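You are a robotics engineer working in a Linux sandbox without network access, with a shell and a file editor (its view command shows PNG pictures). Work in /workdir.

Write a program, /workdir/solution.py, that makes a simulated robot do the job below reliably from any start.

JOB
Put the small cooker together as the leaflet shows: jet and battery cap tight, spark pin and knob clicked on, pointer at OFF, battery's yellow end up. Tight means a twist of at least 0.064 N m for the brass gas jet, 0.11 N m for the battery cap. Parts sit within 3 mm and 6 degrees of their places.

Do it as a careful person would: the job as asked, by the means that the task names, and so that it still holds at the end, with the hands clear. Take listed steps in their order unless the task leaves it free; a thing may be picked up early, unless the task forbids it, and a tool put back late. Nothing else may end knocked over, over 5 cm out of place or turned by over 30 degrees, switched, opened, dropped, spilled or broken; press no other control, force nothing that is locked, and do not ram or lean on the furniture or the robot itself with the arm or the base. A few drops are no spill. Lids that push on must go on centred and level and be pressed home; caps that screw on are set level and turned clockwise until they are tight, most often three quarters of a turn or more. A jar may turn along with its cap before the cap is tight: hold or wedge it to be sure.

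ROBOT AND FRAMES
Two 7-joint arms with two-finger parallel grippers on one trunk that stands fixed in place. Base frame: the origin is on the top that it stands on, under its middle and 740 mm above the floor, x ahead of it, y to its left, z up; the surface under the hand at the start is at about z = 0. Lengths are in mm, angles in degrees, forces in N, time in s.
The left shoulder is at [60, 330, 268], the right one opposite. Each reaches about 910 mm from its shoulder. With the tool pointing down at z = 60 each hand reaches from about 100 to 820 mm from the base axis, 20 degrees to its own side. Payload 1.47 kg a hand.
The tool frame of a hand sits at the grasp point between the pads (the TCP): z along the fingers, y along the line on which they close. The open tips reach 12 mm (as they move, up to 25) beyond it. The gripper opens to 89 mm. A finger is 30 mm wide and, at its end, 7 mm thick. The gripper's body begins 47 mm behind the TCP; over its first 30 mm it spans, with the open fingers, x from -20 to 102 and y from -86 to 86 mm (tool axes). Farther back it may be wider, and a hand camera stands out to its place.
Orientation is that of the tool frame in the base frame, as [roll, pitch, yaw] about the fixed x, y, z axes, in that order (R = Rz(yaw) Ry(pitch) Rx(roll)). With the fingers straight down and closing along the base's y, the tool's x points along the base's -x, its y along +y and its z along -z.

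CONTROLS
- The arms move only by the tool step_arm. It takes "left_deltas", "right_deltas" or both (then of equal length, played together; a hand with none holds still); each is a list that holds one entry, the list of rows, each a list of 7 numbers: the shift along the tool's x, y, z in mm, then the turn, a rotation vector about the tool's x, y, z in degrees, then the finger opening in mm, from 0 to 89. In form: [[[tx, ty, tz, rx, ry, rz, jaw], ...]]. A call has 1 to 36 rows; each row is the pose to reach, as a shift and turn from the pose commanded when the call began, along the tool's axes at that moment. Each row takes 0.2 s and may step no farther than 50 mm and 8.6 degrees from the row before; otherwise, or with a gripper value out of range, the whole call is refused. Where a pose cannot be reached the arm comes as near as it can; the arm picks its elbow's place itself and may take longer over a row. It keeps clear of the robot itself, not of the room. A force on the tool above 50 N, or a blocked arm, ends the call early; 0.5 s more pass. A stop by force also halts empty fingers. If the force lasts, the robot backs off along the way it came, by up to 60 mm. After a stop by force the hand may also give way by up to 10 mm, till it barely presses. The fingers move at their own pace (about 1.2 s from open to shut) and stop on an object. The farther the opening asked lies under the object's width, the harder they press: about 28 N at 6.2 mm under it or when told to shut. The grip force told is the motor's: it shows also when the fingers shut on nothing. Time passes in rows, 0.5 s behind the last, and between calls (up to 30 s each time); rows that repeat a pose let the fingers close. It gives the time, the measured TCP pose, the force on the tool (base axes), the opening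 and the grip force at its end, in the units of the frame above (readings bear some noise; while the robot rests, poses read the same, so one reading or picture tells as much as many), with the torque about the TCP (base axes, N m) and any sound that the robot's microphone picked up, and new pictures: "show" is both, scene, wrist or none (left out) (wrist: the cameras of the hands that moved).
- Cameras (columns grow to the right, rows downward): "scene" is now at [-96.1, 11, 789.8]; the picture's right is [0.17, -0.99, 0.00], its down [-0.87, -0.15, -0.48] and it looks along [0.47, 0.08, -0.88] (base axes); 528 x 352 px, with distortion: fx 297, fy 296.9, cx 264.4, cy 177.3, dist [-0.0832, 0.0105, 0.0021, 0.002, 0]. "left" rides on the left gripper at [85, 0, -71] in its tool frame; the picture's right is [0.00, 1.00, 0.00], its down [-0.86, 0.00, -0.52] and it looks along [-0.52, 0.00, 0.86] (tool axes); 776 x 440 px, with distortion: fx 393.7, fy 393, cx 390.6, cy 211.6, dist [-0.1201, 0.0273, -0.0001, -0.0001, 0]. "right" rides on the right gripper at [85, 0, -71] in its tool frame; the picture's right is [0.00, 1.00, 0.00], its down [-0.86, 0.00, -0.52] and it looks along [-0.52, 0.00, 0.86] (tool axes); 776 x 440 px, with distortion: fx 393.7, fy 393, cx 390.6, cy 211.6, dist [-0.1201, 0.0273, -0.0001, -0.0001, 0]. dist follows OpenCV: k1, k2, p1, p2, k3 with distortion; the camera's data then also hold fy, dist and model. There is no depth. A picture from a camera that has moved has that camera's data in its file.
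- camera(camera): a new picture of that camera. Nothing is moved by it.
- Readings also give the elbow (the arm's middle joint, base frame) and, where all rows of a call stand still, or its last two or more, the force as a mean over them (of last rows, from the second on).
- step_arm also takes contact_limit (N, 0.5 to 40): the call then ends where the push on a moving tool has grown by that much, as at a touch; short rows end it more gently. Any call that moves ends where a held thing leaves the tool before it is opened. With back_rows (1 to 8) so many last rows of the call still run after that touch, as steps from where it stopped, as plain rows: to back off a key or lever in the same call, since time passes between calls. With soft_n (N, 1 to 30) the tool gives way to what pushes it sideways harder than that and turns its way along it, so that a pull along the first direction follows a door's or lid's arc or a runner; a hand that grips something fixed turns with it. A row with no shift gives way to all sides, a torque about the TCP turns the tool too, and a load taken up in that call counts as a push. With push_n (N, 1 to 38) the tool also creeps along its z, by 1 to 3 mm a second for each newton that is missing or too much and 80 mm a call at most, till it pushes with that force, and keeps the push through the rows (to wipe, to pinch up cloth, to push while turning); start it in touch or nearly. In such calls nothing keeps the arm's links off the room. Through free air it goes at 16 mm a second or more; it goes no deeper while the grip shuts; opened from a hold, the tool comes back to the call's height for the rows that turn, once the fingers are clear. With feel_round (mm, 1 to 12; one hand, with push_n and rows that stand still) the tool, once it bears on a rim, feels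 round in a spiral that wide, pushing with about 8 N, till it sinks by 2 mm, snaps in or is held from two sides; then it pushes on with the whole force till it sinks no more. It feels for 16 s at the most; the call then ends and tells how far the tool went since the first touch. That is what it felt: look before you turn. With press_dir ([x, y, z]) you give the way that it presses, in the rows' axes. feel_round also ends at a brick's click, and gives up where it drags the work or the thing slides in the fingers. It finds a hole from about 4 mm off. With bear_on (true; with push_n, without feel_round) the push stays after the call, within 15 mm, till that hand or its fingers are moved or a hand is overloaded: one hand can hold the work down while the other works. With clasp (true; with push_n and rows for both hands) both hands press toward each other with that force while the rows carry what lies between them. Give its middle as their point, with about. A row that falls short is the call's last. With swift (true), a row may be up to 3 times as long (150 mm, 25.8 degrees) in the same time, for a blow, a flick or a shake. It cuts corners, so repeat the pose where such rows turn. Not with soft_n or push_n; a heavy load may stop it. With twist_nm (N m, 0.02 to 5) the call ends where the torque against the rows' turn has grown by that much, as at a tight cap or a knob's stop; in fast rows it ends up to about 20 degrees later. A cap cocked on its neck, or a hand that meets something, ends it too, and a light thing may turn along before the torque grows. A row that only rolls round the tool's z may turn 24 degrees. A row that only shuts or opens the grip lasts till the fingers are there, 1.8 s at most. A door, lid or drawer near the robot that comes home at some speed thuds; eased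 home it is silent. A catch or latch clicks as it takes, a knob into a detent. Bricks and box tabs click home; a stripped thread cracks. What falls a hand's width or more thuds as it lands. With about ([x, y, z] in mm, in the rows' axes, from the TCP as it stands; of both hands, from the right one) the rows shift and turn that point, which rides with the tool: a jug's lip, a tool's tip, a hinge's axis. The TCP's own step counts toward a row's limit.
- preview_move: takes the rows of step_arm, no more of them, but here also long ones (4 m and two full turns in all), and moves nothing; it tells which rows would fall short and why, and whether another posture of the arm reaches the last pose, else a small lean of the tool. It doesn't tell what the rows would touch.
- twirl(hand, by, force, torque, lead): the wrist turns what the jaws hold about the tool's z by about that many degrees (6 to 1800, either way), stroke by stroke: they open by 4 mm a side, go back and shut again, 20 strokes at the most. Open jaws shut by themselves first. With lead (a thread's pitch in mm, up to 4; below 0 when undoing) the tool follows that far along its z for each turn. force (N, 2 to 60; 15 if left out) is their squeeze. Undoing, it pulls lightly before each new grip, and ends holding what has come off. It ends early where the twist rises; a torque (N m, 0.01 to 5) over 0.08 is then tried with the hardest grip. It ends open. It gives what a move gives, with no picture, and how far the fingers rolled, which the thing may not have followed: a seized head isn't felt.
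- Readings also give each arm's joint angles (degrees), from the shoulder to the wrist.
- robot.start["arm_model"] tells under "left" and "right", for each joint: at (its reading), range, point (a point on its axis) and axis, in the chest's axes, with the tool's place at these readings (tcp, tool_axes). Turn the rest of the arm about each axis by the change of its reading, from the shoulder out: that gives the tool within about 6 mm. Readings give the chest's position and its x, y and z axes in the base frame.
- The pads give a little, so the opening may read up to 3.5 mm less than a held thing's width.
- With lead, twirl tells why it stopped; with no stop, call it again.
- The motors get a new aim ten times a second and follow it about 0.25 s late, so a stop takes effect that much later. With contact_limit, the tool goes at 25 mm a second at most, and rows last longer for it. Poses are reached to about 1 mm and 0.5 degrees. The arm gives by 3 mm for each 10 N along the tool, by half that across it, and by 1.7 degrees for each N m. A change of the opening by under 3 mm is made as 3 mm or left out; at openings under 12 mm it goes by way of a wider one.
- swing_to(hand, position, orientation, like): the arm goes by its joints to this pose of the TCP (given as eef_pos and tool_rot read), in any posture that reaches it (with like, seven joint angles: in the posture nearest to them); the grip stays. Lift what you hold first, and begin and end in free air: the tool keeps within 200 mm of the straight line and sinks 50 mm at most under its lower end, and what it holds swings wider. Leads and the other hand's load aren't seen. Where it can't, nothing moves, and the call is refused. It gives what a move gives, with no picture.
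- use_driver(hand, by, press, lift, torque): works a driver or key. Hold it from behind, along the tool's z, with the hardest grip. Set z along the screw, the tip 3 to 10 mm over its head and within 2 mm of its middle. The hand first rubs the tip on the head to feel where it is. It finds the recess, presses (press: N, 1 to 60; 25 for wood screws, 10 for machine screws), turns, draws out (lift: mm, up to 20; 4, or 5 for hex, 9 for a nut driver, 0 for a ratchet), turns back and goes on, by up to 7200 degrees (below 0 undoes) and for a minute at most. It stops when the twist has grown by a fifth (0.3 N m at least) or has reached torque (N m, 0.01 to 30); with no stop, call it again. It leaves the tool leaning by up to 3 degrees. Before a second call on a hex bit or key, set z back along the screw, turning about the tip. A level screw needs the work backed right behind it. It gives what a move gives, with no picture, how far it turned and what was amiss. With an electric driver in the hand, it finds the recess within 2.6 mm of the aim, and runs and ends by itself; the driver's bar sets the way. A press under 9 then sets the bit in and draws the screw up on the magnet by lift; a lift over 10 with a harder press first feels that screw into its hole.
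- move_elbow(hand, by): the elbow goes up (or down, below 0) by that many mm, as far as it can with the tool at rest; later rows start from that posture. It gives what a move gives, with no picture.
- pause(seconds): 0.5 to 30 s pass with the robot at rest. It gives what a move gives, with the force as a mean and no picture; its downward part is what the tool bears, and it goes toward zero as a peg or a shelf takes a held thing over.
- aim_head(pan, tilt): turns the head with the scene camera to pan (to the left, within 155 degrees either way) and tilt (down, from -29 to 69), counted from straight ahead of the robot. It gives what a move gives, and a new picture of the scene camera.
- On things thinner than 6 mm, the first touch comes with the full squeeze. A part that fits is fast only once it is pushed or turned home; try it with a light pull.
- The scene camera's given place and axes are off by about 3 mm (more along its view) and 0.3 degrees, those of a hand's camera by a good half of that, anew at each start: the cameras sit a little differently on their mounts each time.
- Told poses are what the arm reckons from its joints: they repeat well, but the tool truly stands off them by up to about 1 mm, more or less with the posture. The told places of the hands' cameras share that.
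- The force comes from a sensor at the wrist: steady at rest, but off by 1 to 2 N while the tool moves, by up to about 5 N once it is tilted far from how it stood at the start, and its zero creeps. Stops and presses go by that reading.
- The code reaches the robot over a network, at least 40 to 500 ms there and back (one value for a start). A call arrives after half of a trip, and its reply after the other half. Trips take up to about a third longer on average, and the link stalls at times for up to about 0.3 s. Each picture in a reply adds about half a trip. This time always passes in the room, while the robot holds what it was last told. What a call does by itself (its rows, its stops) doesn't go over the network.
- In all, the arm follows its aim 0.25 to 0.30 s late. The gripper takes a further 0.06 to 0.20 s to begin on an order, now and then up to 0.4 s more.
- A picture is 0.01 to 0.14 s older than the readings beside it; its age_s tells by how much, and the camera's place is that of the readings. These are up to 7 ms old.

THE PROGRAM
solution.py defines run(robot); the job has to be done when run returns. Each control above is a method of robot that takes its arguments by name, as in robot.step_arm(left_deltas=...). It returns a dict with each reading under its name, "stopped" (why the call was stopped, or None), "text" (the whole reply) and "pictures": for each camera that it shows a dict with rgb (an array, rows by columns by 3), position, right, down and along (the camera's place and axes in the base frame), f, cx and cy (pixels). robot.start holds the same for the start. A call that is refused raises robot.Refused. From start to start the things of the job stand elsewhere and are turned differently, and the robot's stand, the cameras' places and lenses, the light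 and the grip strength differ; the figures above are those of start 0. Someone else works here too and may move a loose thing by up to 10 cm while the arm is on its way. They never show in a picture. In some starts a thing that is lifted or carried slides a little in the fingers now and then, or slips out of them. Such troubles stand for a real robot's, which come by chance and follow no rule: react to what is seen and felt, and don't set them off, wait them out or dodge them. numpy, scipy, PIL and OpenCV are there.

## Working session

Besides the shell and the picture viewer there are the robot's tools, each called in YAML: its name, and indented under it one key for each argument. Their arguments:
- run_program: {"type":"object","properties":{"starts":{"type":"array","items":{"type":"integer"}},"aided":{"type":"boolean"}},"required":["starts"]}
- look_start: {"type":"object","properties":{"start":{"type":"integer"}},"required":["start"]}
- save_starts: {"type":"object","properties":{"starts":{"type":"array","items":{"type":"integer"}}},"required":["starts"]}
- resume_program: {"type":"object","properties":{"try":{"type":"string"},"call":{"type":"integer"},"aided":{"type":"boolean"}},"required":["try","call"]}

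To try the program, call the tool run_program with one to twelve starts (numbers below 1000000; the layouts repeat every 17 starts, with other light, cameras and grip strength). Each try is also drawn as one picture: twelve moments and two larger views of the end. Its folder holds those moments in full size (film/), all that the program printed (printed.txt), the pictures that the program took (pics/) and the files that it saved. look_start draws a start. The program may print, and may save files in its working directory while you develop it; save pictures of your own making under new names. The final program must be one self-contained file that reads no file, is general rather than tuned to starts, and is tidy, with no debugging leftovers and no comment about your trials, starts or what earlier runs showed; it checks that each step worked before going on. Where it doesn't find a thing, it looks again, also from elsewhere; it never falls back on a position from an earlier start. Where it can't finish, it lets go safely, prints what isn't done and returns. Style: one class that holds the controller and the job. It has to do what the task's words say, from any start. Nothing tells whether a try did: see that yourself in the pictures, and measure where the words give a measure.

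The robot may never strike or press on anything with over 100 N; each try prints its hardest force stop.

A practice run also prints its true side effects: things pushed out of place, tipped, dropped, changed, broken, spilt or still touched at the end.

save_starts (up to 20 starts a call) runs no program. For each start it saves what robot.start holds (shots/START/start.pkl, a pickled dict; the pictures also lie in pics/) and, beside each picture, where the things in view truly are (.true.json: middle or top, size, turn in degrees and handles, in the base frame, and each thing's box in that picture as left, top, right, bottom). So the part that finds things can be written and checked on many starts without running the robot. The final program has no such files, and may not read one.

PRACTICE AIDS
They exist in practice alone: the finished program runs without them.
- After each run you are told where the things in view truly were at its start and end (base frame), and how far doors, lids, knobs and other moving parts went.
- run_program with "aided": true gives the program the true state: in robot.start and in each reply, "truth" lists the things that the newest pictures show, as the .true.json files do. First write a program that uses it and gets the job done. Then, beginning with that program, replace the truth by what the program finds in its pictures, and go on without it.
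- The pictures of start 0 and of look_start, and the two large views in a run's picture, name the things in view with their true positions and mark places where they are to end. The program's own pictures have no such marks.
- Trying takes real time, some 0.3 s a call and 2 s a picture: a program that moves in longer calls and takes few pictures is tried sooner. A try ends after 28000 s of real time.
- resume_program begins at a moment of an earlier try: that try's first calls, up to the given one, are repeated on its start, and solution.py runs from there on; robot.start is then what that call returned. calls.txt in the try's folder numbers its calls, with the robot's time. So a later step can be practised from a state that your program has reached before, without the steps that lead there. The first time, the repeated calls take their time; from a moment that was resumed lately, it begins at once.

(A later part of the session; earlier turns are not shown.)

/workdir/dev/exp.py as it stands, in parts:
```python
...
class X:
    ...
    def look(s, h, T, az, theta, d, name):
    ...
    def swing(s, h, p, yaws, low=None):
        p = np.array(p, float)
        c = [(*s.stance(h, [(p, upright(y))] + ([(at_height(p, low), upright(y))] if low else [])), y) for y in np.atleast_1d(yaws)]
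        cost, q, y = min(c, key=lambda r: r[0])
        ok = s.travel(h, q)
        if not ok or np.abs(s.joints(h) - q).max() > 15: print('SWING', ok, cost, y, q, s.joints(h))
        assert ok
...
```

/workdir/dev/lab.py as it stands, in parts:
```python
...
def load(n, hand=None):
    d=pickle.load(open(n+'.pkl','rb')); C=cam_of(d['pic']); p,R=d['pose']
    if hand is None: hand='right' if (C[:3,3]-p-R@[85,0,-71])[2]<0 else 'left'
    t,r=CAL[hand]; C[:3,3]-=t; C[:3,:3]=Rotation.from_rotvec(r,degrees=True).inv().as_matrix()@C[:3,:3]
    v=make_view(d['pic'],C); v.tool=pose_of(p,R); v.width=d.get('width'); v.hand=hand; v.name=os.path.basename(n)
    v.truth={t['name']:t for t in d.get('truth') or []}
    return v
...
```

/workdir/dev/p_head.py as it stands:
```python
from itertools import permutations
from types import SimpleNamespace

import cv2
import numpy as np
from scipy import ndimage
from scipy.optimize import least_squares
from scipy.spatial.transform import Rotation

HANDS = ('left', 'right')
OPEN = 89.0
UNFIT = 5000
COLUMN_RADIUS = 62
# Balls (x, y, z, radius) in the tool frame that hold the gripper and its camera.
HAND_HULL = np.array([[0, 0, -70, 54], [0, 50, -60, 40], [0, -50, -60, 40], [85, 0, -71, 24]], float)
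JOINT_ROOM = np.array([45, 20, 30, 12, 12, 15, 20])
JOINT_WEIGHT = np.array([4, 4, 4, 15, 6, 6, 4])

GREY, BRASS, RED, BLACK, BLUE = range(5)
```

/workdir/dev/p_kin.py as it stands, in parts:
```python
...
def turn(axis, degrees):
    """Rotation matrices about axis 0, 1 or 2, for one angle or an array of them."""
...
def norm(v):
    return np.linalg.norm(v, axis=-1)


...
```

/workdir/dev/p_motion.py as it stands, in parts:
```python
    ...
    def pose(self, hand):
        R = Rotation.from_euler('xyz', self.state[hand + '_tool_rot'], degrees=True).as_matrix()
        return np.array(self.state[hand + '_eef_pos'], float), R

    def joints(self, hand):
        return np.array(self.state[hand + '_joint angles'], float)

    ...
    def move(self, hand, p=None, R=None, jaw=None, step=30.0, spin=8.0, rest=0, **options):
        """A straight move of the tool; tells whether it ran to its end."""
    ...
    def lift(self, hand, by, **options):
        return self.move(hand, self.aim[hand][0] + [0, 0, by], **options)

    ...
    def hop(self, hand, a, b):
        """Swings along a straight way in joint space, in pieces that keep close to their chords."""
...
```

```bash
cd /workdir/dev && cat exp.py e1.py mk last sheet.py; cat t1.py t2.py t3.py; ls ../runs; ls ../shots/0 ../shots/0/pics
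```

```text
import pickle
np.set_printoptions(precision=1, suppress=True, linewidth=170)
BORING = ('arm_model', 't', 'chest position', 'chest axes', 'head pan, tilt', 'pictures', 'text', 'truth')
class X:
    def __init__(self, robot):
        self.robot, self.state = robot, robot.start if "left_eef_pos" in robot.start else robot.pause(seconds=0.5)
        st = pickle.load(open('/workdir/shots/0/start.pkl', 'rb')) if 'arm_model' not in robot.start else robot.start
        self.arms = {h: arm_model(st, h) for h in HANDS}
        self.aim = {h: self.pose(h) for h in HANDS}
        self.jaw = {h: min(89.0, float(self.state[h + '_width'])) for h in HANDS}
        self.wall = -580; self.loud()
    def loud(s):
        f = s.call
        def g(control, **kw):
            r = f(control, **kw)
            if r.get('heard'): print('   HEARD', r['heard'], 'in', control, r['t'])
            return r
        s.call = g
    def snap(s, h, name):
        o = s.robot.camera(camera=h); pic = o['pictures'][h]
        pickle.dump(dict(pic=pic, pose=s.pose(h) if h != 'scene' else None, truth=o.get('truth'), width=s.state.get(h + '_width')), open(name + '.pkl', 'wb'))
        cv2.imwrite(name + '.png', pic['rgb'][:, :, ::-1]); s.truth = {t['name']: t for t in o.get('truth') or []}
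    def look(s, h, T, az, theta, d, name):
        c = []
        for a in np.atleast_1d(az):
            R = upright(a) @ turn(1, 31.2 - theta)
            p = np.array(T, float) - d * (R @ [-0.518, 0, 0.855]) - R @ [85, 0, -71]
            c.append((*s.stance(h, [(p, R)]), a))
        cost, q, a = min(c, key=lambda r: r[0])
        if cost > UNFIT or not s.travel(h, q): print('no look', name, cost); return
        s.move(h, rest=1); s.snap(h, name)
    def tell(s, n):
        t = s.truth.get(n); print('   TRUE', n, t and {k: v for k, v in t.items() if k not in ('name', 'size')})
    def rep(s, h, tag):
        o = s.state
        extra = {k: v for k, v in o.items() if k not in BORING and v is not None and not any(k.endswith(e) for e in ('eef_pos', 'tool_rot', '_force', 'ft_torque', '_width', 'joint angles', '_elbow', 'mean force')) and 'joints allow' not in k and not k.startswith('stopped in')}
        if 'stopped' in extra: extra['stopped'] = extra['stopped'].split('): ')[-1][:60]
        print(tag, 't', o['t'], 'p', o[h + '_eef_pos'], 'yaw %.1f' % wrap(o[h + '_tool_rot'][2] + 180), 'F', o[h + '_force'], 'T', o[h + '_ft_torque'], 'w', o[h + '_width'], o[h + '_grip_force'], extra or '')
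    def swing(s, h, p, yaws, low=None):
        p = np.array(p, float)
        c = [(*s.stance(h, [(p, upright(y))] + ([(at_height(p, low), upright(y))] if low else [])), y) for y in np.atleast_1d(yaws)]
        cost, q, y = min(c, key=lambda r: r[0])
        ok = s.travel(h, q)
        if not ok or np.abs(s.joints(h) - q).max() > 15: print('SWING', ok, cost, y, q, s.joints(h))
        assert ok
    def pick(s, h, xy, ztip, w, yaws, extra=20, squeeze=12, name='pick', off=(0, 0)):
        z = ztip + tip_reach(w)
        s.swing(h, [*xy, 150], yaws, z); xy = np.array(xy) - (s.aim[h][1] @ [*off, 0])[:2]; s.move(h, [*xy, z + 50], jaw=min(89, w + extra)); s.settle(h, np.array([*xy, z]), step=15)
        s.move(h, jaw=max(0, w - squeeze), rest=1); s.rep(h, name + ' grip'); s.lift(h, 20, step=8); s.move(h, [*xy, 160], rest=2); s.rep(h, name + ' up')
    def do(s, h, fn, tag, **kw):
        s.call(fn, **kw); s.aim[h] = s.pose(h); s.rep(h, tag)
    def push(s, h, n, tag, rows=5, **kw):
        s.move(h, rest=rows - 1, push_n=n, **kw); s.rep(h, tag)
    def touch(s, h, d, tag='touch', lim=3):
        s.lift(h, -d, step=1.5, contact_limit=lim); s.rep(h, tag)
    def body(s, x, y):
        t = s.truth['small cooker body']; return np.array(t['centre'][:2]) + (turn(2, t['yaw']) @ [x, y, 0])[:2]
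    def at(s, n): return np.array(s.truth[n]['centre'][:2])
ANY = np.arange(0, 360, 30)
def run(robot):
    b = X(robot); W = np.array([279.0, 139.7])
    b.swing('left', [330, 450, 250], ANY)
    for h in ('right', 'left'):
        b.swing(h, [*W, 150], [90]); q = b.joints(h)
        for k, a in enumerate((-135, -45, 45, 135)):
            q[6] = a; b.hop(h, b.joints(h), q.copy()); b.move(h, rest=1); b.snap(h, 'cal_%s_%d' % (h, k))
        b.lift(h, 110, rest=1); q = b.joints(h)
        for k, a in enumerate((135, 45, -45, -135)):
            q[6] = a; b.hop(h, b.joints(h), q.copy()); b.move(h, rest=1); b.snap(h, 'cal_%s_%d' % (h, k + 4))
        if h == 'right':
            for n, T in (('valve', (233, -3, 80)), ('neck', (340, 2.5, 75))):
                for k, (az, th) in enumerate((([0, 30, 60], 10), ([90, 120], 45), ([180, 210], 45))):
                    b.look(h, T, az, th, 150, '%s_%d' % (n, k))
            b.swing(h, [330, -250, 200], ANY)
            for n, T in (('jet', (263, -341, 14)), ('knob', (235, -259, 18)), ('bat', (400, -371, 30)), ('pin', (331, -356, 26)), ('cap', (200, -328, 17))):
                for k, (az, th, d) in enumerate((([150, 180, 210], 12, 160), ([210, 240], 40, 155))):
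                    b.look(h, T, az, th, d, '%s_%d' % (n, k))
            b.look(h, (290, -345, 20), [250, 260, 270], 62, 200, 'row_0')
            b.look(h, (370, -345, 20), [270, 280, 300], 62, 200, 'row_1')
            b.swing(h, [330, -250, 200], ANY)
            b.look(h, (290, -280, 0), [180], 0, 420, 'sv_r0')
            b.look(h, (290, -280, 0), [0], 0, 420, 'sv_r1')
            b.swing(h, [330, -380, 250], ANY)
    b.swing(h, [330, 400, 200], ANY)
    for n, T in (('cup', (225, 508, 25)), ('fr', (222, 401, 14)), ('crown', (238, 327, 13)), ('stand', (387, 403, 30))):
        for k, (az, th, d) in enumerate((([150, 180, 210], 12, 170 + 60 * (n == 'stand')), ([90, 120, 60], 40, 180 + 40 * (n == 'stand')))):
            b.look(h, T, az, th, d, '%s_%d' % (n, k))
    b.swing(h, [330, 550, 200], ANY)
    b.look(h, (225, 480, 20), [-90, -100, -110], 68, 210, 'row_2')
    b.swing(h, [330, 450, 200], ANY)
    b.look(h, (260, 400, 0), [180], 0, 420, 'sv_l0')
    b.look(h, (260, 400, 0), [0], 0, 420, 'sv_l1')
#!/bin/bash
cd /workdir; cat dev/p_head.py dev/p_kin.py dev/exp.py dev/p_motion.py dev/e1.py > solution.py
#!/bin/bash
ls -d /workdir/runs/*/ | tail -${1:-1} | head -1
import sys, cv2, numpy as np
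# sheet.py out cols scale x0 y0 x1 y1 files...
out, cols, sc = sys.argv[1], int(sys.argv[2]), float(sys.argv[3])
x0, y0, x1, y1 = map(int, sys.argv[4:8])
ims = []
for f in sys.argv[8:]:
    im = cv2.imread(f if f.endswith('.png') else f + '.png')[y0:y1, x0:x1]
    im = cv2.resize(im, None, fx=sc, fy=sc, interpolation=cv2.INTER_CUBIC if sc > 1 else cv2.INTER_AREA)
    cv2.putText(im, f.split('/')[-1].replace('.png', ''), (4, 14), 0, 0.5, (0, 0, 255), 1)
    ims.append(im)
h = max(i.shape[0] for i in ims); w = max(i.shape[1] for i in ims)
ims = [cv2.copyMakeBorder(i, 0, h - i.shape[0], 0, w - i.shape[1], cv2.BORDER_CONSTANT) for i in ims]
while len(ims) % cols: ims.append(ims[0] * 0)
cv2.imwrite(out, np.vstack([np.hstack(ims[i:i + cols]) for i in range(0, len(ims), cols)]))
from lab import *
T=pose_of([278.0,139.6,0],turn(2,-87))
vs=[load(R0+'023_start0/'+n) for n in ['cal_right_%d'%k for k in range(8)]+['cal_left_%d'%k for k in range(8)]+['valve_0','valve_1','valve_2','neck_0','neck_1','neck_2']]
def build(P):
    p=SimpleNamespace(**P)
    return [loft(np.concatenate([rings([(0,p.bz),(9,p.bz),(9,p.ez),(p.er,70)],at=(p.bx,0),spread=(p.sx,p.sy)),
      rings([(p.ro,70),(p.ro,p.rz),(p.ri,p.rz),(p.ri,p.fz),(p.br,p.fz),(p.br,p.bt-1),(p.br-1,p.bt),(0,p.bt)])]),GREY,6),
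    lathe([(0, p.bt), (p.sr, p.bt), (p.sr, p.st-.5), (p.sr-.5,p.st), (0, p.st)], BRASS, corners=24),
    lathe([(0, p.fz), (p.pr, p.fz), (p.pr, p.pt), (0, p.pt)], at=(p.px, p.py), corners=16),
    lathe([(0, 70), (p.vr, 70), (p.vr, p.vt-1),(p.vr-1,p.vt), (0, p.vt)], at=(p.vx, p.vy), corners=32),
    lathe([(0, p.vt), (p.kr, p.vt), (p.kr, p.kt-.6), (p.kr-.6,p.kt),(0, p.kt)], BRASS, at=(p.vx, p.vy), corners=24),
    lathe([(p.ni, 70), (p.no, 70), (p.no, p.nt), (p.ni, p.nt)], BLACK, at=(p.nx, p.ny), corners=32)]
P=dict(bz=8,ez=66,er=5,bx=45,sx=136,sy=96,ro=46.4,rz=77,ri=44,fz=50,br=10,bt=58,sr=2.8,st=65.5,pr=2,pt=62,px=0,py=37,vr=7.8,vt=78.5,vx=140,vy=-52.4,kr=3,kt=90,ni=7.6,no=11.5,nt=76.5,nx=140,ny=55)
m={'left':np.array([.5,0,0,0,0,0.]),'right':np.array([.5,0,0,0,0,0.])}
P,T,m,vs,wb=dimfit(build,P,vs,T,m,freecam=True,free_yaw=True,others=fing,wob=0.3,zsd=1)
print(wb)
BODY=shape(*build(P)); ims=[]
for v in (vs[0],vs[2],vs[9]): ims.append(crop(v,[(sub((0,0),45,60,80),T),(BODY,T)],520))
for v in vs[17:19]: ims.append(crop(v,[(sub((140,-52),12,70,90),T),(BODY,T)],520))
ims.append(crop(vs[20],[(sub((140,55),12,70,80),T),(BODY,T)],520))
for v in (vs[4],vs[13],vs[14]): ims.append(crop(v,[(BODY,T)],520,others=fing(v)))
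sheet(ims,3)
from lab import *
M={'left': np.array([ 0.71,  0.35, -2.2 , -0.1 ,  0.11, -0.02]), 'right': np.array([ 0.58,  0.07, -1.62, -0.09,  0.16, -0.05])}
a=lambda *n:[R0+'023_start0/'+k for k in n]; b=lambda *n:[R0+'004_start0/'+k for k in n]
NS=lambda f:(lambda P:f(SimpleNamespace(**P)))
J={
'jet':((263,-341,4),78,a('jet_0','jet_1','row_0','row_1','cap_1')+b('jet_31','jet_top','knob_31'),dict(h=7.5,hz=11,r=6.5,z=14.5,tr=2.8,tz=19),
  lambda p:[lathe([(0,0),(p.h,0),(p.h,p.hz),(0,p.hz)],BRASS,corners=6),lathe([(0,p.hz),(p.r,p.hz),(p.r,p.z),(p.tr,p.tz),(0,p.tz)],BRASS,corners=24)]),
'pin':((331,-356,4),78,a('pin_0','pin_1','row_0','row_1','bat_1')+b('pin_50','pin_50b','drip_45','drip_top'),dict(r=6,z=31,tr=2.5,tz=35.5,w=0.8),
  lambda p:[lathe([(0,0),(p.r,0),(p.r,p.z),(p.tr,p.tz),(0,p.tz)],corners=24),lathe([(0,p.tz),(p.w,p.tz),(p.w,43),(0,43)],corners=8)]),
'bat':((399.5,-371,4),0,a('bat_0','bat_1','row_1','pin_1','pin_0')+b('drip_45','drip_top'),dict(r=7,z=32,tz=49,n=2.7,hr=11,hz=12),
  lambda p:[lathe([(0,0),(p.r,0),(p.r,p.z),(0,p.z)],BLUE,corners=24),lathe([(0,p.z),(p.r,p.z),(p.r,p.tz),(0,p.tz)],BRASS,corners=24),lathe([(0,p.tz),(p.n,p.tz),(p.n,50),(0,50)],corners=16),lathe([(7.6,0),(p.hr,0),(p.hr,p.hz),(7.6,p.hz)],BLACK,corners=24)]),
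'cap':((199.5,-327.5,4),0,a('cap_1','row_0','jet_0','jet_1','knob_1')+b('knob_31','knob_top'),dict(r=16.2,z=22,tr=14,tz=24.5),
  lambda p:[lathe([(0,0),(p.r,0),(p.r,p.z),(p.tr,p.tz),(0,25)],BLACK)]),
'knob':((235,-258.5,4),38,a('knob_0','knob_1','row_0','cap_1')+b('knob_31','knob_top')+[R0+'017_start0/knob_pre',R0+'017_start0/col_pre'],dict(r=19,z=9.5,l=18,w=6,t=26,a=3,b=16.5,pw=1.7),
  lambda p:[lathe([(0,0),(p.r,0),(p.r,p.z),(0,p.z)],BLACK),plate([(-p.l,p.z),(p.l,p.z),(p.l,p.t),(-p.l,p.t)],2*p.w,BLACK),plate([(p.a,26),(p.b,26),(p.b,27),(p.a,27)],2*p.pw,GREY)]),
'collar':((223,-148,4),0,b('valve_55','tray_top','body_top')+[R0+'017_start0/col_pre']+a('sv_r0','sv_r1'),dict(r=26,z=7,tr=24.5,tz=9,i=8.5),
  lambda p:[lathe([(p.i,0),(p.r,0),(p.r,p.z),(p.tr,p.tz),(p.i,p.tz)],RED)]),
'cup':((225,508,4),0,a('cup_0','cup_1','row_2','fr_0')+b('cup_31','cup_top'),dict(s=16,sz=27,r=29,z=28,t=41,i=24,dz=34.5,b=10.5),
  lambda p:[lathe([(p.b,0),(p.s,0),(p.s,p.sz),(p.r,p.z),(p.r,p.t),(p.i,p.t),(p.i,p.dz),(p.b,p.dz)])]),
'fr':((222,401,4),0,a('fr_0','fr_1','crown_0','crown_1','cup_0')+b('fr_top','cup_top'),dict(s=23,sz=7,r=29,z=13,r2=24,z2=17,t=19,b=11),
  lambda p:[lathe([(p.b,0),(p.s,0),(p.s,p.sz),(p.r,p.sz),(p.r,p.z),(p.r2,p.z2),(p.b,p.t)],BRASS)]),
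'crown':((238,327,4),0,a('crown_0','crown_1','fr_0','fr_1')+b('fr_top')+[R0+'016_start0/fr_over',R0+'015_start0/cup_touch'],dict(s=10,sz=7,r=19,z=13,r2=12,z2=16),
  lambda p:[lathe([(0,0),(p.s,0),(p.s,p.sz),(p.r,p.sz),(p.r,p.z),(p.r2,p.z2),(0,17)],BLACK)]),
'drip':((380,-249,4),0,b('drip_45','drip_top','knob_31')+a('row_0','row_1','pin_1','bat_1','pin_0')+[R0+'016_start0/drip_pre'],dict(o=70,o2=67.5,f=4,i2=51,i=48.5,t=12,t2=12),
  lambda p:[lathe([(p.i,0),(p.o,0),(p.o,p.t),(p.o2,p.t),(p.o2,p.f),(p.i2,p.f),(p.i2,p.t2),(p.i,p.t2)])]),
'stand':((387,403,4),-92,a('stand_0','stand_1','row_2','sv_l0','sv_l1')+b('stand_31','stand_50','stand_top')+[R0+'021_start0/st_pre',R0+'021_start0/st_down'],dict(i=71,o=80,h=9,w=5,a=71,b=81,c=35,t=50,u=38,v=44),
  lambda p:[lathe([(p.i,0),(p.o,0),(p.o,p.h),(p.i,p.h)],BLACK)]+[plate([(p.a,p.h),(p.b,p.h),(p.b,p.t),(p.c,p.t),(p.c,p.v),(p.a,p.u)],p.w,BLACK,45+90*k,(76,45)) for k in range(4)]),
}
ims=[]
for n in sys.argv[1:]:
    p,yaw,files,P,f=J[n]; print('==',n)
    vs=[load(k) for k in files]; T=pose_of(p,turn(2,yaw))
    P,T,_,ws,wb=dimfit(NS(f),P,vs,T,M,others=fing,wob=0.3,free_yaw=n in('jet','knob','stand'),reaches=(4,3,2,1.5,1.5))
    s=shape(*NS(f)(P))
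    ims+=[crop(w,[(s,T)],390,8,others=fing(w)) for w in ws[:4]]
sheet(ims,4)
from lab import *
import json
for s in range(17):
    st=pickle.load(open('../shots/%d/start.pkl'%s,'rb')); out=[]
    for h in HANDS:
        P=st['pictures'][h]; g=P['rgb'].astype(float).mean(2); g=cv2.GaussianBlur(g,(0,0),0.7)
        r=[]
        for x0,x1 in ((235,262),(515,542)):
            prof=g[338:348,x0:x1].mean(0); d=np.abs(np.gradient(prof)); k=d[1:-1].argmax()+1; r.append(x0+k+0.5*(d[k+1]-d[k-1])/(2*d[k]-d[k-1]-d[k+1]))
        for x0,x1 in ((208,218),(558,568)):
            prof=g[262:292,x0:x1].mean(1); d=np.abs(np.gradient(prof)); k=d[1:-1].argmax()+1; r.append(262+k+0.5*(d[k+1]-d[k-1])/(2*d[k]-d[k-1]-d[k+1]))
        out.append('%s f %.1f c %.1f %.1f | mid %.1f span %.1f tips %.1f %.1f'%(h[0],P['f'],P['cx'],P['cy'],(r[0]+r[1])/2,r[1]-r[0],r[2],r[3]))
    print(s,*out)
002_start6
003_start0
004_start0
005_start0
006_start3
007_start0
008_start0
009_start0
010_start0
011_start0
012_start0
013_start0
014_start0
015_start0
016_start0
017_start0
018_start0
019_start0
020_start0
021_start0
022_start0
023_start0
../shots/0:
pics
start.pkl

../shots/0/pics:
000_left.json
000_left.png
000_left.true.json
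000_right.json
000_right.png
000_right.true.json
000_scene.json
000_scene.png
000_scene.true.json
```

View /workdir/start0/pics/000_scene.png

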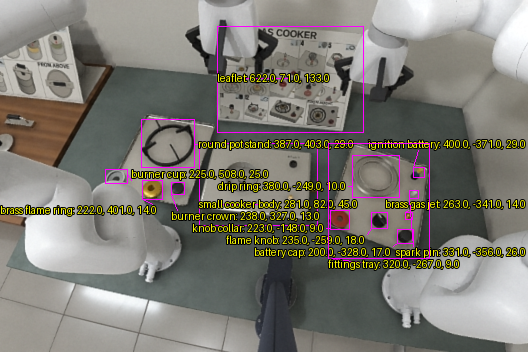

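```bash
cd /workdir/dev && python t3.py; cat ../shots/5/pics/000_scene.true.json | head -80; for s in 0 5 6 7 8; do cat ../shots/$s/pics/000_left.json; echo; done; python sheet.py /tmp/a.png 2 1 0 0 776 440 ../runs/023_start0/sv_r1 ../runs/023_start0/sv_l1 ../runs/023_start0/cal_right_0 ../runs/023_start0/cal_right_5
```

```text
0 l f 393.7 c 390.6 211.6 | mid 387.8 span 282.0 tips 275.6 275.2 r f 393.7 c 390.6 211.6 | mid 388.1 span 280.6 tips 274.7 274.2
1 l f 393.7 c 390.6 211.6 | mid 392.0 span 284.6 tips 281.6 280.0 r f 393.7 c 390.6 211.6 | mid 380.7 span 283.6 tips 271.2 270.6
2 l f 393.7 c 390.6 211.6 | mid 384.8 span 277.8 tips 273.4 274.2 r f 393.7 c 390.6 211.6 | mid 390.7 span 282.7 tips 278.3 269.1
3 l f 393.7 c 390.6 211.6 | mid 387.7 span 281.4 tips 273.8 274.4 r f 393.7 c 390.6 211.6 | mid 388.3 span 292.7 tips 277.8 277.5
4 l f 393.7 c 390.6 211.6 | mid 389.3 span 287.8 tips 275.8 276.7 r f 393.7 c 390.6 211.6 | mid 391.3 span 281.1 tips 271.9 271.3
5 l f 393.7 c 390.6 211.6 | mid 398.6 span 273.9 tips 275.3 276.0 r f 393.7 c 390.6 211.6 | mid 388.1 span 290.1 tips 285.8 286.2
6 l f 393.7 c 390.6 211.6 | mid 384.3 span 265.4 tips 268.8 274.5 r f 393.7 c 390.6 211.6 | mid 381.4 span 283.8 tips 275.0 273.7
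7 l f 393.7 c 390.6 211.6 | mid 381.7 span 294.2 tips 287.0 282.8 r f 393.7 c 390.6 211.6 | mid 390.9 span 277.5 tips 285.6 284.7
8 l f 393.7 c 390.6 211.6 | mid 379.0 span 282.3 tips 277.6 277.9 r f 393.7 c 390.6 211.6 | mid 390.6 span 290.1 tips 276.9 268.0
9 l f 393.7 c 390.6 211.6 | mid 387.0 span 287.9 tips 273.1 272.1 r f 393.7 c 390.6 211.6 | mid 388.5 span 292.9 tips 276.0 272.6
10 l f 393.7 c 390.6 211.6 | mid 391.6 span 286.2 tips 277.5 277.9 r f 393.7 c 390.6 211.6 | mid 394.0 span 277.9 tips 272.9 273.2
11 l f 393.7 c 390.6 211.6 | mid 391.9 span 267.9 tips 277.3 276.5 r f 393.7 c 390.6 211.6 | mid 386.7 span 275.0 tips 271.9 272.0
12 l f 393.7 c 390.6 211.6 | mid 393.2 span 284.3 tips 269.8 268.2 r f 393.7 c 390.6 211.6 | mid 387.2 span 286.1 tips 273.0 272.1
13 l f 393.7 c 390.6 211.6 | mid 390.3 span 292.1 tips 280.9 281.8 r f 393.7 c 390.6 211.6 | mid 390.6 span 287.7 tips 274.3 274.2
14 l f 393.7 c 390.6 211.6 | mid 395.5 span 289.4 tips 273.4 278.7 r f 393.7 c 390.6 211.6 | mid 392.9 span 286.0 tips 277.7 278.2
15 l f 393.7 c 390.6 211.6 | mid 391.0 span 272.2 tips 274.8 274.3 r f 393.7 c 390.6 211.6 | mid 391.6 span 281.1 tips 279.6 279.3
16 l f 393.7 c 390.6 211.6 | mid 389.2 span 285.8 tips 276.0 275.8 r f 393.7 c 390.6 211.6 | mid 392.4 span 284.3 tips 268.8 270.2
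{"time_s": 0.0, "things": [{"name": "small cooker body", "centre": [312.0, 97.0, 45.0], "size": [315.0, 210.0, 90.0], "yaw": -15.0, "tilt": 0, "foot_top_z": [0.0, 90.0], "box": [212, 128, 316, 197]}, {"name": "burner cup", "centre": [124.0, 553.0, 21.0], "size": [58.0, 58.0, 41.0], "yaw": -43.0, "tilt": 0, "foot_top_z": [0.0, 41.0], "box": [274, 278, 299, 304]}, {"name": "drip ring", "centre": [387.0, -180.0, 10.0], "size": [140.0, 140.0, 12.0], "yaw": -85.0, "tilt": 0, "foot_top_z": [4.0, 16.0], "box": [246, 112, 279, 133]}, {"name": "brass flame ring", "centre": [253.0, 432.0, 14.0], "size": [58.0, 58.0, 19.0], "yaw": -90.0, "tilt": 0, "foot_top_z": [4.0, 23.0], "box": [238, 234, 260, 253]}, {"name": "burner crown", "centre": [253.0, 358.0, 13.0], "size": [38.0, 38.0, 17.0], "yaw": -90.0, "tilt": 0, "foot_top_z": [4.0, 21.0], "box": [251, 217, 264, 229]}, {"name": "round pot stand", "centre": [398.0, 440.0, 29.0], "size": [160.0, 160.0, 50.0], "yaw": -90.0, "tilt": 0, "foot_top_z": [4.0, 54.0], "box": [168, 207, 229, 261]}, {"name": "knob collar", "centre": [222.0, -142.0, 9.0], "size": [52.0, 52.0, 9.0], "yaw": 87.0, "tilt": 0, "foot_top_z": [4.0, 13.0], "box": [292, 128, 306, 137]}, {"name": "ignition battery", "centre": [442.0, -291.0, 29.0], "size": [14.0, 14.0, 50.0], "yaw": -85.0, "tilt": 0, "foot_top_z": [4.0, 54.0], "box": [255, 99, 258, 107]}, {"name": "brass gas jet", "centre": [302.0, -303.0, 14.0], "size": [15.0, 17.0, 19.0], "yaw": 95.0, "tilt": 0, "foot_top_z": [4.0, 23.0]}, {"name": "spark pin", "centre": [372.0, -297.0, 26.0], "size": [12.0, 12.0, 43.0], "yaw": 95.0, "tilt": 0, "foot_top_z": [4.0, 47.0]}, {"name": "flame knob", "centre": [254.0, -255.0, 18.0], "size": [38.0, 38.0, 27.0], "yaw": 13.0, "tilt": 0, "foot_top_z": [4.0, 31.0], "box": [292, 111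, 301, 121]}, {"name": "battery cap", "centre": [238.0, -309.0, 17.0], "size": [33.0, 33.0, 25.0], "yaw": 95.0, "tilt": 0, "foot_top_z": [4.0, 29.0], "box": [298, 106, 306, 115]}, {"name": "fittings tray", "centre": [335.0, -215.0, 9.0], "size": [250.0, 300.0, 18.0], "yaw": -85.0, "tilt": 0, "foot_top_z": [0.0, 18.0], "box": [235, 102, 313, 141]}, {"name": "leaflet", "centre": [628.0, 145.0, 133.0], "size": [420.0, 193.0, 265.0], "yaw": -91.0, "tilt": 0, "foot_top_z": [0.0, 265.0], "box": [102, 67, 221, 207]}, {"name": "burner tray", "centre": [353.0, 440.0, 7.0], "size": [250.0, 300.0, 13.0], "yaw": -90.0, "tilt": 0, "foot_top_z": [0.0, 13.0], "box": [146, 198, 276, 292]}]}{"position": [276.1, 150.1, 449.8], "right": [0.0001, 1.0, 0.0005], "down": [0.8553, -0.0003, 0.5181], "along": [0.5181, 0.0004, -0.8553], "f": 393.7, "cx": 390.6, "cy": 211.6, "fy": 393.0, "dist": [-0.1201, 0.0273, -0.0001, -0.0001, 0], "model": "radial", "age_s": 0.026}
{"position": [301.0, 255.4, 424.3], "right": [-0.0025, 1.0, 0.0036], "down": [0.8566, 0.0003, 0.516], "along": [0.516, 0.0043, -0.8566], "f": 393.7, "cx": 390.6, "cy": 211.6, "fy": 393.0, "dist": [-0.1201, 0.0273, -0.0001, -0.0001, 0], "model": "radial", "age_s": 0.041}
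{"position": [259.9, 308.6, 409.4], "right": [-0.0001, 1.0, -0.0009], "down": [0.8556, 0.0005, 0.5177], "along": [0.5177, -0.0006, -0.8556], "f": 393.7, "cx": 390.6, "cy": 211.6, "fy": 393.0, "dist": [-0.1201, 0.0273, -0.0001, -0.0001, 0], "model": "radial", "age_s": 0.051}
{"position": [275.7, 150.1, 448.3], "right": [-0.0009, 1.0, -0.0014], "down": [0.8548, 0.0015, 0.5189], "along": [0.5189, -0.0007, -0.8548], "f": 393.7, "cx": 390.6, "cy": 211.6, "fy": 393.0, "dist": [-0.1201, 0.0273, -0.0001, -0.0001, 0], "model": "radial", "age_s": 0.056}
{"position": [294.8, 96.1, 365.6], "right": [-0.0011, 1.0, 0.001], "down": [0.8563, 0.0004, 0.5163], "along": [0.5163, 0.0014, -0.8563], "f": 393.7, "cx": 390.6, "cy": 211.6, "fy": 393.0, "dist": [-0.1201, 0.0273, -0.0001, -0.0001, 0], "model": "radial", "age_s": 0.033}
```

View /tmp/a.png

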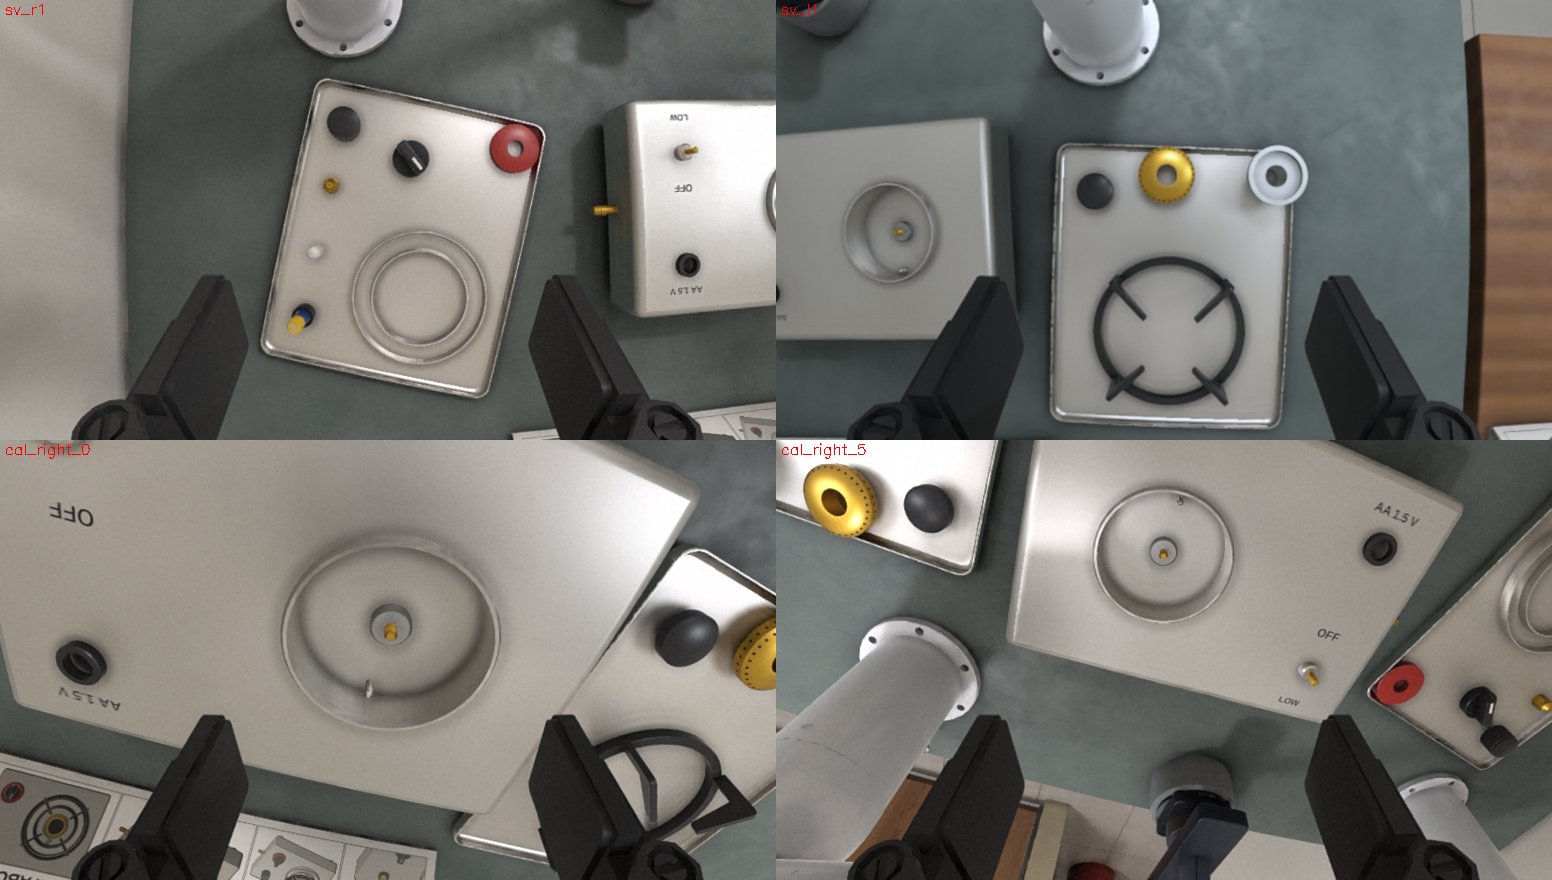

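```bash
cd /workdir/dev && cat > t4.py <<'E'
from lab import *
import json
for s in range(17):
    th={}
    for c in ('scene','left','right'):
        for t in json.load(open('../shots/%d/pics/000_%s.true.json'%(s,c)))['things']: th[t['name']]=t
    L=th['leaflet']; c=np.array(L['centre'][:2]); R=turn(2,L['yaw'])[:2,:2]
    cs=np.array([c+R@[a*210,b*96.5] for a in (-1,1) for b in (-1,1)]); f=cs[np.argsort(cs[:,0])[:2]]
    B=th['small cooker body']; Rb=turn(2,B['yaw'])[:2,:2]; bc=np.array(B['centre'][:2])
    print(s,'leaf',f.round().tolist(),'well',(bc+Rb@[-57.5,0]).round(),'valve',(bc+Rb@[82.5,-52]).round(),'neck',(bc+Rb@[82.5,55]).round(),' '.join('%s %d,%d'%(n.split()[-1],*th[n]['centre'][:2]) for n in ('ignition battery','round pot stand','drip ring','burner cup','brass flame ring') if n in th))
E
python t4.py; python sheet.py /tmp/a.png 2 1 0 0 776 440 $(ls ../runs/016_start0/*.png | grep -E "drip_|fr_|cr_" | head -8)
```

```text
0 leaf [[515.0, 276.0], [537.0, -144.0]] well [278. 139.] valve [233.  -3.] neck [340.   2.] battery 400,-371 stand 387,403 ring 380,-249 cup 225,508 ring 222,401
1 leaf [[476.0, 290.0], [483.0, -130.0]] well [276. 188.] valve [239.  44.] neck [345.  55.] battery 385,-272 stand 348,440 ring 334,-160 cup 161,584 ring 181,435
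2 leaf [[527.0, -148.0], [534.0, 272.0]] well [247.  42.] valve [373. -38.] neck [395.  67.] battery 453,-375 stand 376,393 ring 408,-260 cup 146,473 ring 235,361
3 leaf [[520.0, 96.0], [520.0, -324.0]] well [288. -66.] valve [ 229. -203.] neck [ 336. -208.] battery 419,-546 stand 398,190 ring 385,-427 cup 132,210 ring 218,339
4 leaf [[521.0, -90.0], [528.0, 330.0]] well [323. 123.] valve [264. -14.] neck [371. -19.] battery 453,-325 stand 398,390 ring 408,-210 cup 84,458 ring 255,412
5 leaf [[528.0, -63.0], [535.0, 357.0]] well [256. 112.] valve [378.  25.] neck [406. 129.] battery 442,-291 stand 398,440 ring 387,-180 cup 124,553 ring 253,432
6 leaf [[522.0, 395.0], [522.0, -25.0]] well [319. 144.] valve [172. 171.] neck [190.  66.] battery 453,-225 stand 398,490 ring 408,-110 ring 253,482
7 leaf [[522.0, 295.0], [522.0, -125.0]] well [318. 104.] valve [173. 139.] neck [186.  32.] battery 435,-335 stand 398,390 ring 402,-216 cup 155,509 ring 253,382
8 leaf [[466.0, 171.0], [481.0, -249.0]] well [211.  73.] valve [169. -70.] neck [276. -62.] battery 379,-395 stand 344,348 ring 332,-280 ring 180,342
9 leaf [[522.0, 435.0], [522.0, 15.0]] well [250. 184.] valve [383. 115.] neck [396. 222.] battery 402,-249 stand 398,490 ring 387,-126 cup 62,579 ring 106,497
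10 leaf [[522.0, 95.0], [522.0, -325.0]] well [ 255. -149.] valve [ 404. -144.] neck [364. -45.] battery 448,-531 stand 398,190 ring 372,-394 cup 253,268 ring 87,200
11 leaf [[528.0, 105.0], [535.0, -315.0]] well [314. -75.] valve [ 264. -215.] neck [ 371. -214.] battery 432,-551 stand 398,190 ring 412,-417 cup 132,184 ring 230,289
12 leaf [[467.0, -135.0], [482.0, 285.0]] well [305.  94.] valve [158. 123.] neck [175.  18.] battery 403,-325 stand 342,405 ring 358,-210 cup 113,455 ring 197,398
13 leaf [[529.0, 95.0], [536.0, -325.0]] well [ 294. -117.] valve [160. -51.] neck [ 149. -157.] battery 441,-541 stand 398,190 ring 403,-415 cup 202,342 ring 49,194
14 leaf [[526.0, 381.0], [533.0, -39.0]] well [364. 109.] valve [399. 254.] neck [292. 241.] battery 454,-241 stand 398,490 ring 408,-126 cup 85,641 ring 62,506
15 leaf [[520.0, -107.0], [535.0, 313.0]] well [334.  30.] valve [194.  80.] neck [195. -27.] battery 458,-366 stand 398,390 ring 419,-249 cup 142,420 ring 261,464
16 leaf [[516.0, -93.0], [531.0, 327.0]] well [331.  -5.] valve [184.  22.] neck [202. -83.] battery 449,-424 stand 364,275 ring 406,-308 cup 222,435 ring 219,319
```

View /tmp/a.png

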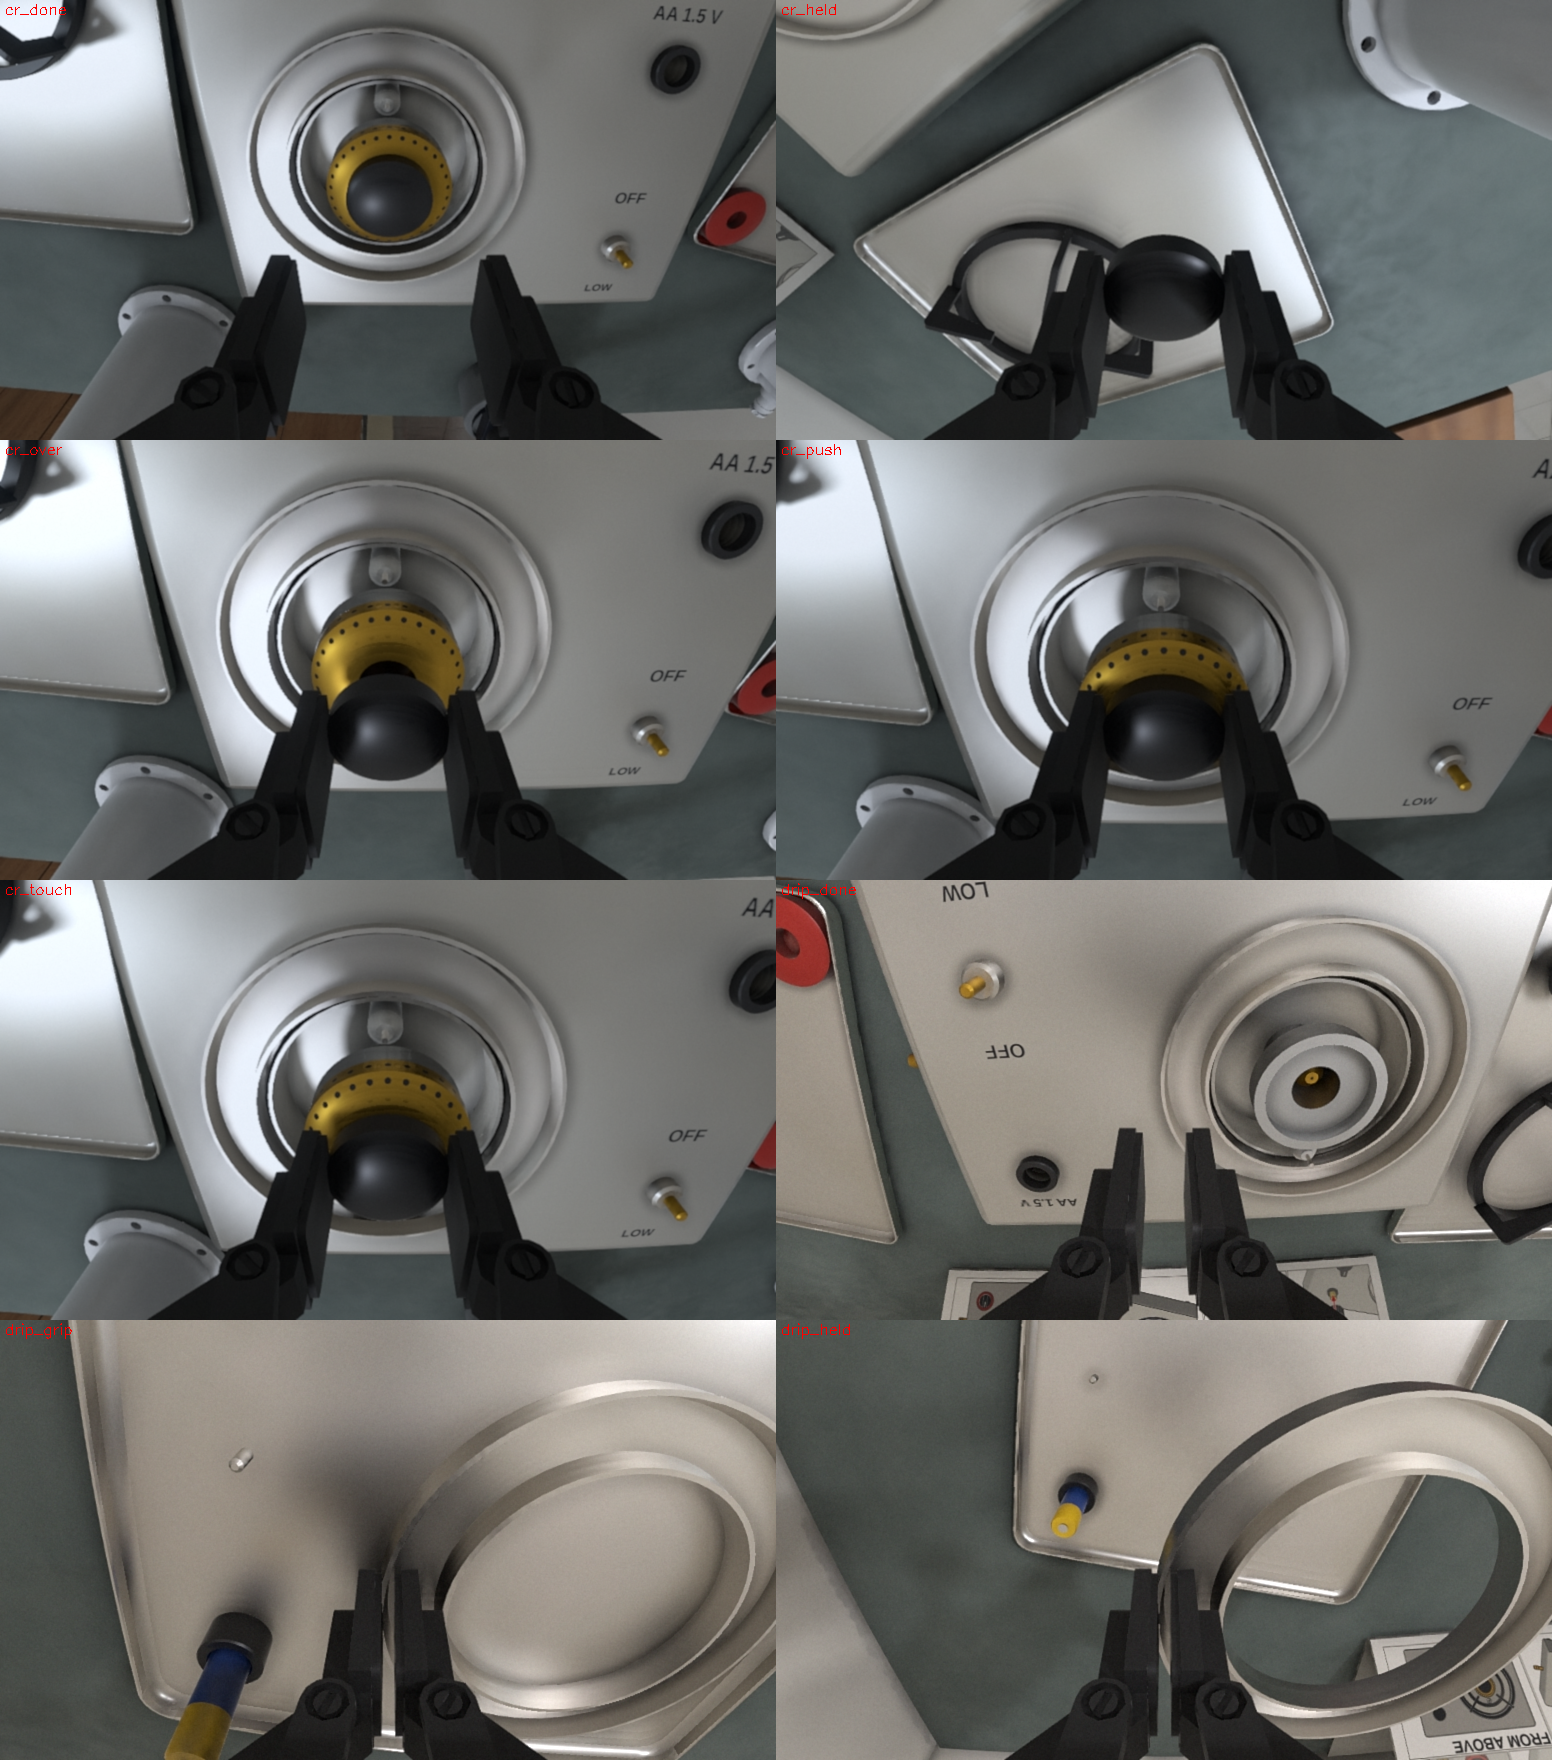

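```bash
cd /workdir/dev && cat > e1.py <<'E'
ANY = np.arange(0, 360, 30)
def run(robot):
    b = X(robot); T = {}
    for p in ('scene',):
        T.update({t['name']: t for t in robot.start['truth']})
    b.wall = min(-480, b.pose('right')[0][1] - 90)
    sn = b.snap
    def snap(h, n):
        sn(h, n)
        for k, t in b.truth.items():
            if k in T and norm(np.array(T[k]['centre']) - t['centre']) > 2: print('MOVED', n, k, T[k]['centre'], t['centre'], T[k]['yaw'], t['yaw'])
        T.update(b.truth)
    b.snap = snap
    for h in HANDS: b.snap(h, 'start_' + h)
    b.look('left', (230, 500, 0), [0], 0, 420, 'sv_0')
    b.look('right', (270, -40, 0), [0], 0, 420, 'sv_1')
    b.look('right', (260, -340, 0), [0], 0, 420, 'sv_2')
    b.look('left', (260, 210, 0), [0], 0, 420, 'sv_3')
    b.wall = min(b.wall, T['fittings tray']['centre'][1] - 320)
    t = T['small cooker body']; W = np.array(t['centre'][:2]) + (turn(2, t['yaw']) @ [-57.5, 0, 0])[:2]
    park = dict(left=[330, max(430, W[1] + 280), 240], right=[330, min(-300, W[1] - 280), 240])
    for h in ('left', 'right'):
        b.swing(h, [*W, 150], [90]); q = b.joints(h)
        for k, a in enumerate((-135, -45, 45, 135)):
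            q[6] = a; b.hop(h, b.joints(h), q.copy()); b.move(h, rest=1); b.snap(h, 'cal_%s_%d' % (h, k))
        b.lift(h, 110, rest=1); q = b.joints(h)
        for k, a in enumerate((120, 0, -120)):
            q[6] = a; b.hop(h, b.joints(h), q.copy()); b.move(h, rest=1); b.snap(h, 'cal_%s_%d' % (h, k + 4))
        b.swing(h, park[h], ANY)
    for h, names in (('right', ('brass gas jet', 'spark pin', 'drip ring', 'knob collar', 'flame knob', 'ignition battery', 'battery cap')), ('left', ('burner cup', 'brass flame ring', 'burner crown', 'round pot stand'))):
        for n in names:
            if n not in T: print('unseen', n); continue
            c = T[n]['centre']; tag = n.replace(' ', '')
            b.swing(h, [*c[:2], 170], [0, 30, 60, 90, -30, -60, -90], 100); b.move(h, rest=1); b.snap(h, tag + '_0')
            R = b.aim[h][1] @ turn(2, 70 if b.joints(h)[6] * b.arms[h].sign[6] < 0 else -70)
            b.move(h, [*c[:2], 100], R, rest=1, spin=20); b.snap(h, tag + '_1'); b.lift(h, 70)
        b.swing(h, park[h], ANY)
E
./mk
```

```text
(no output)
```

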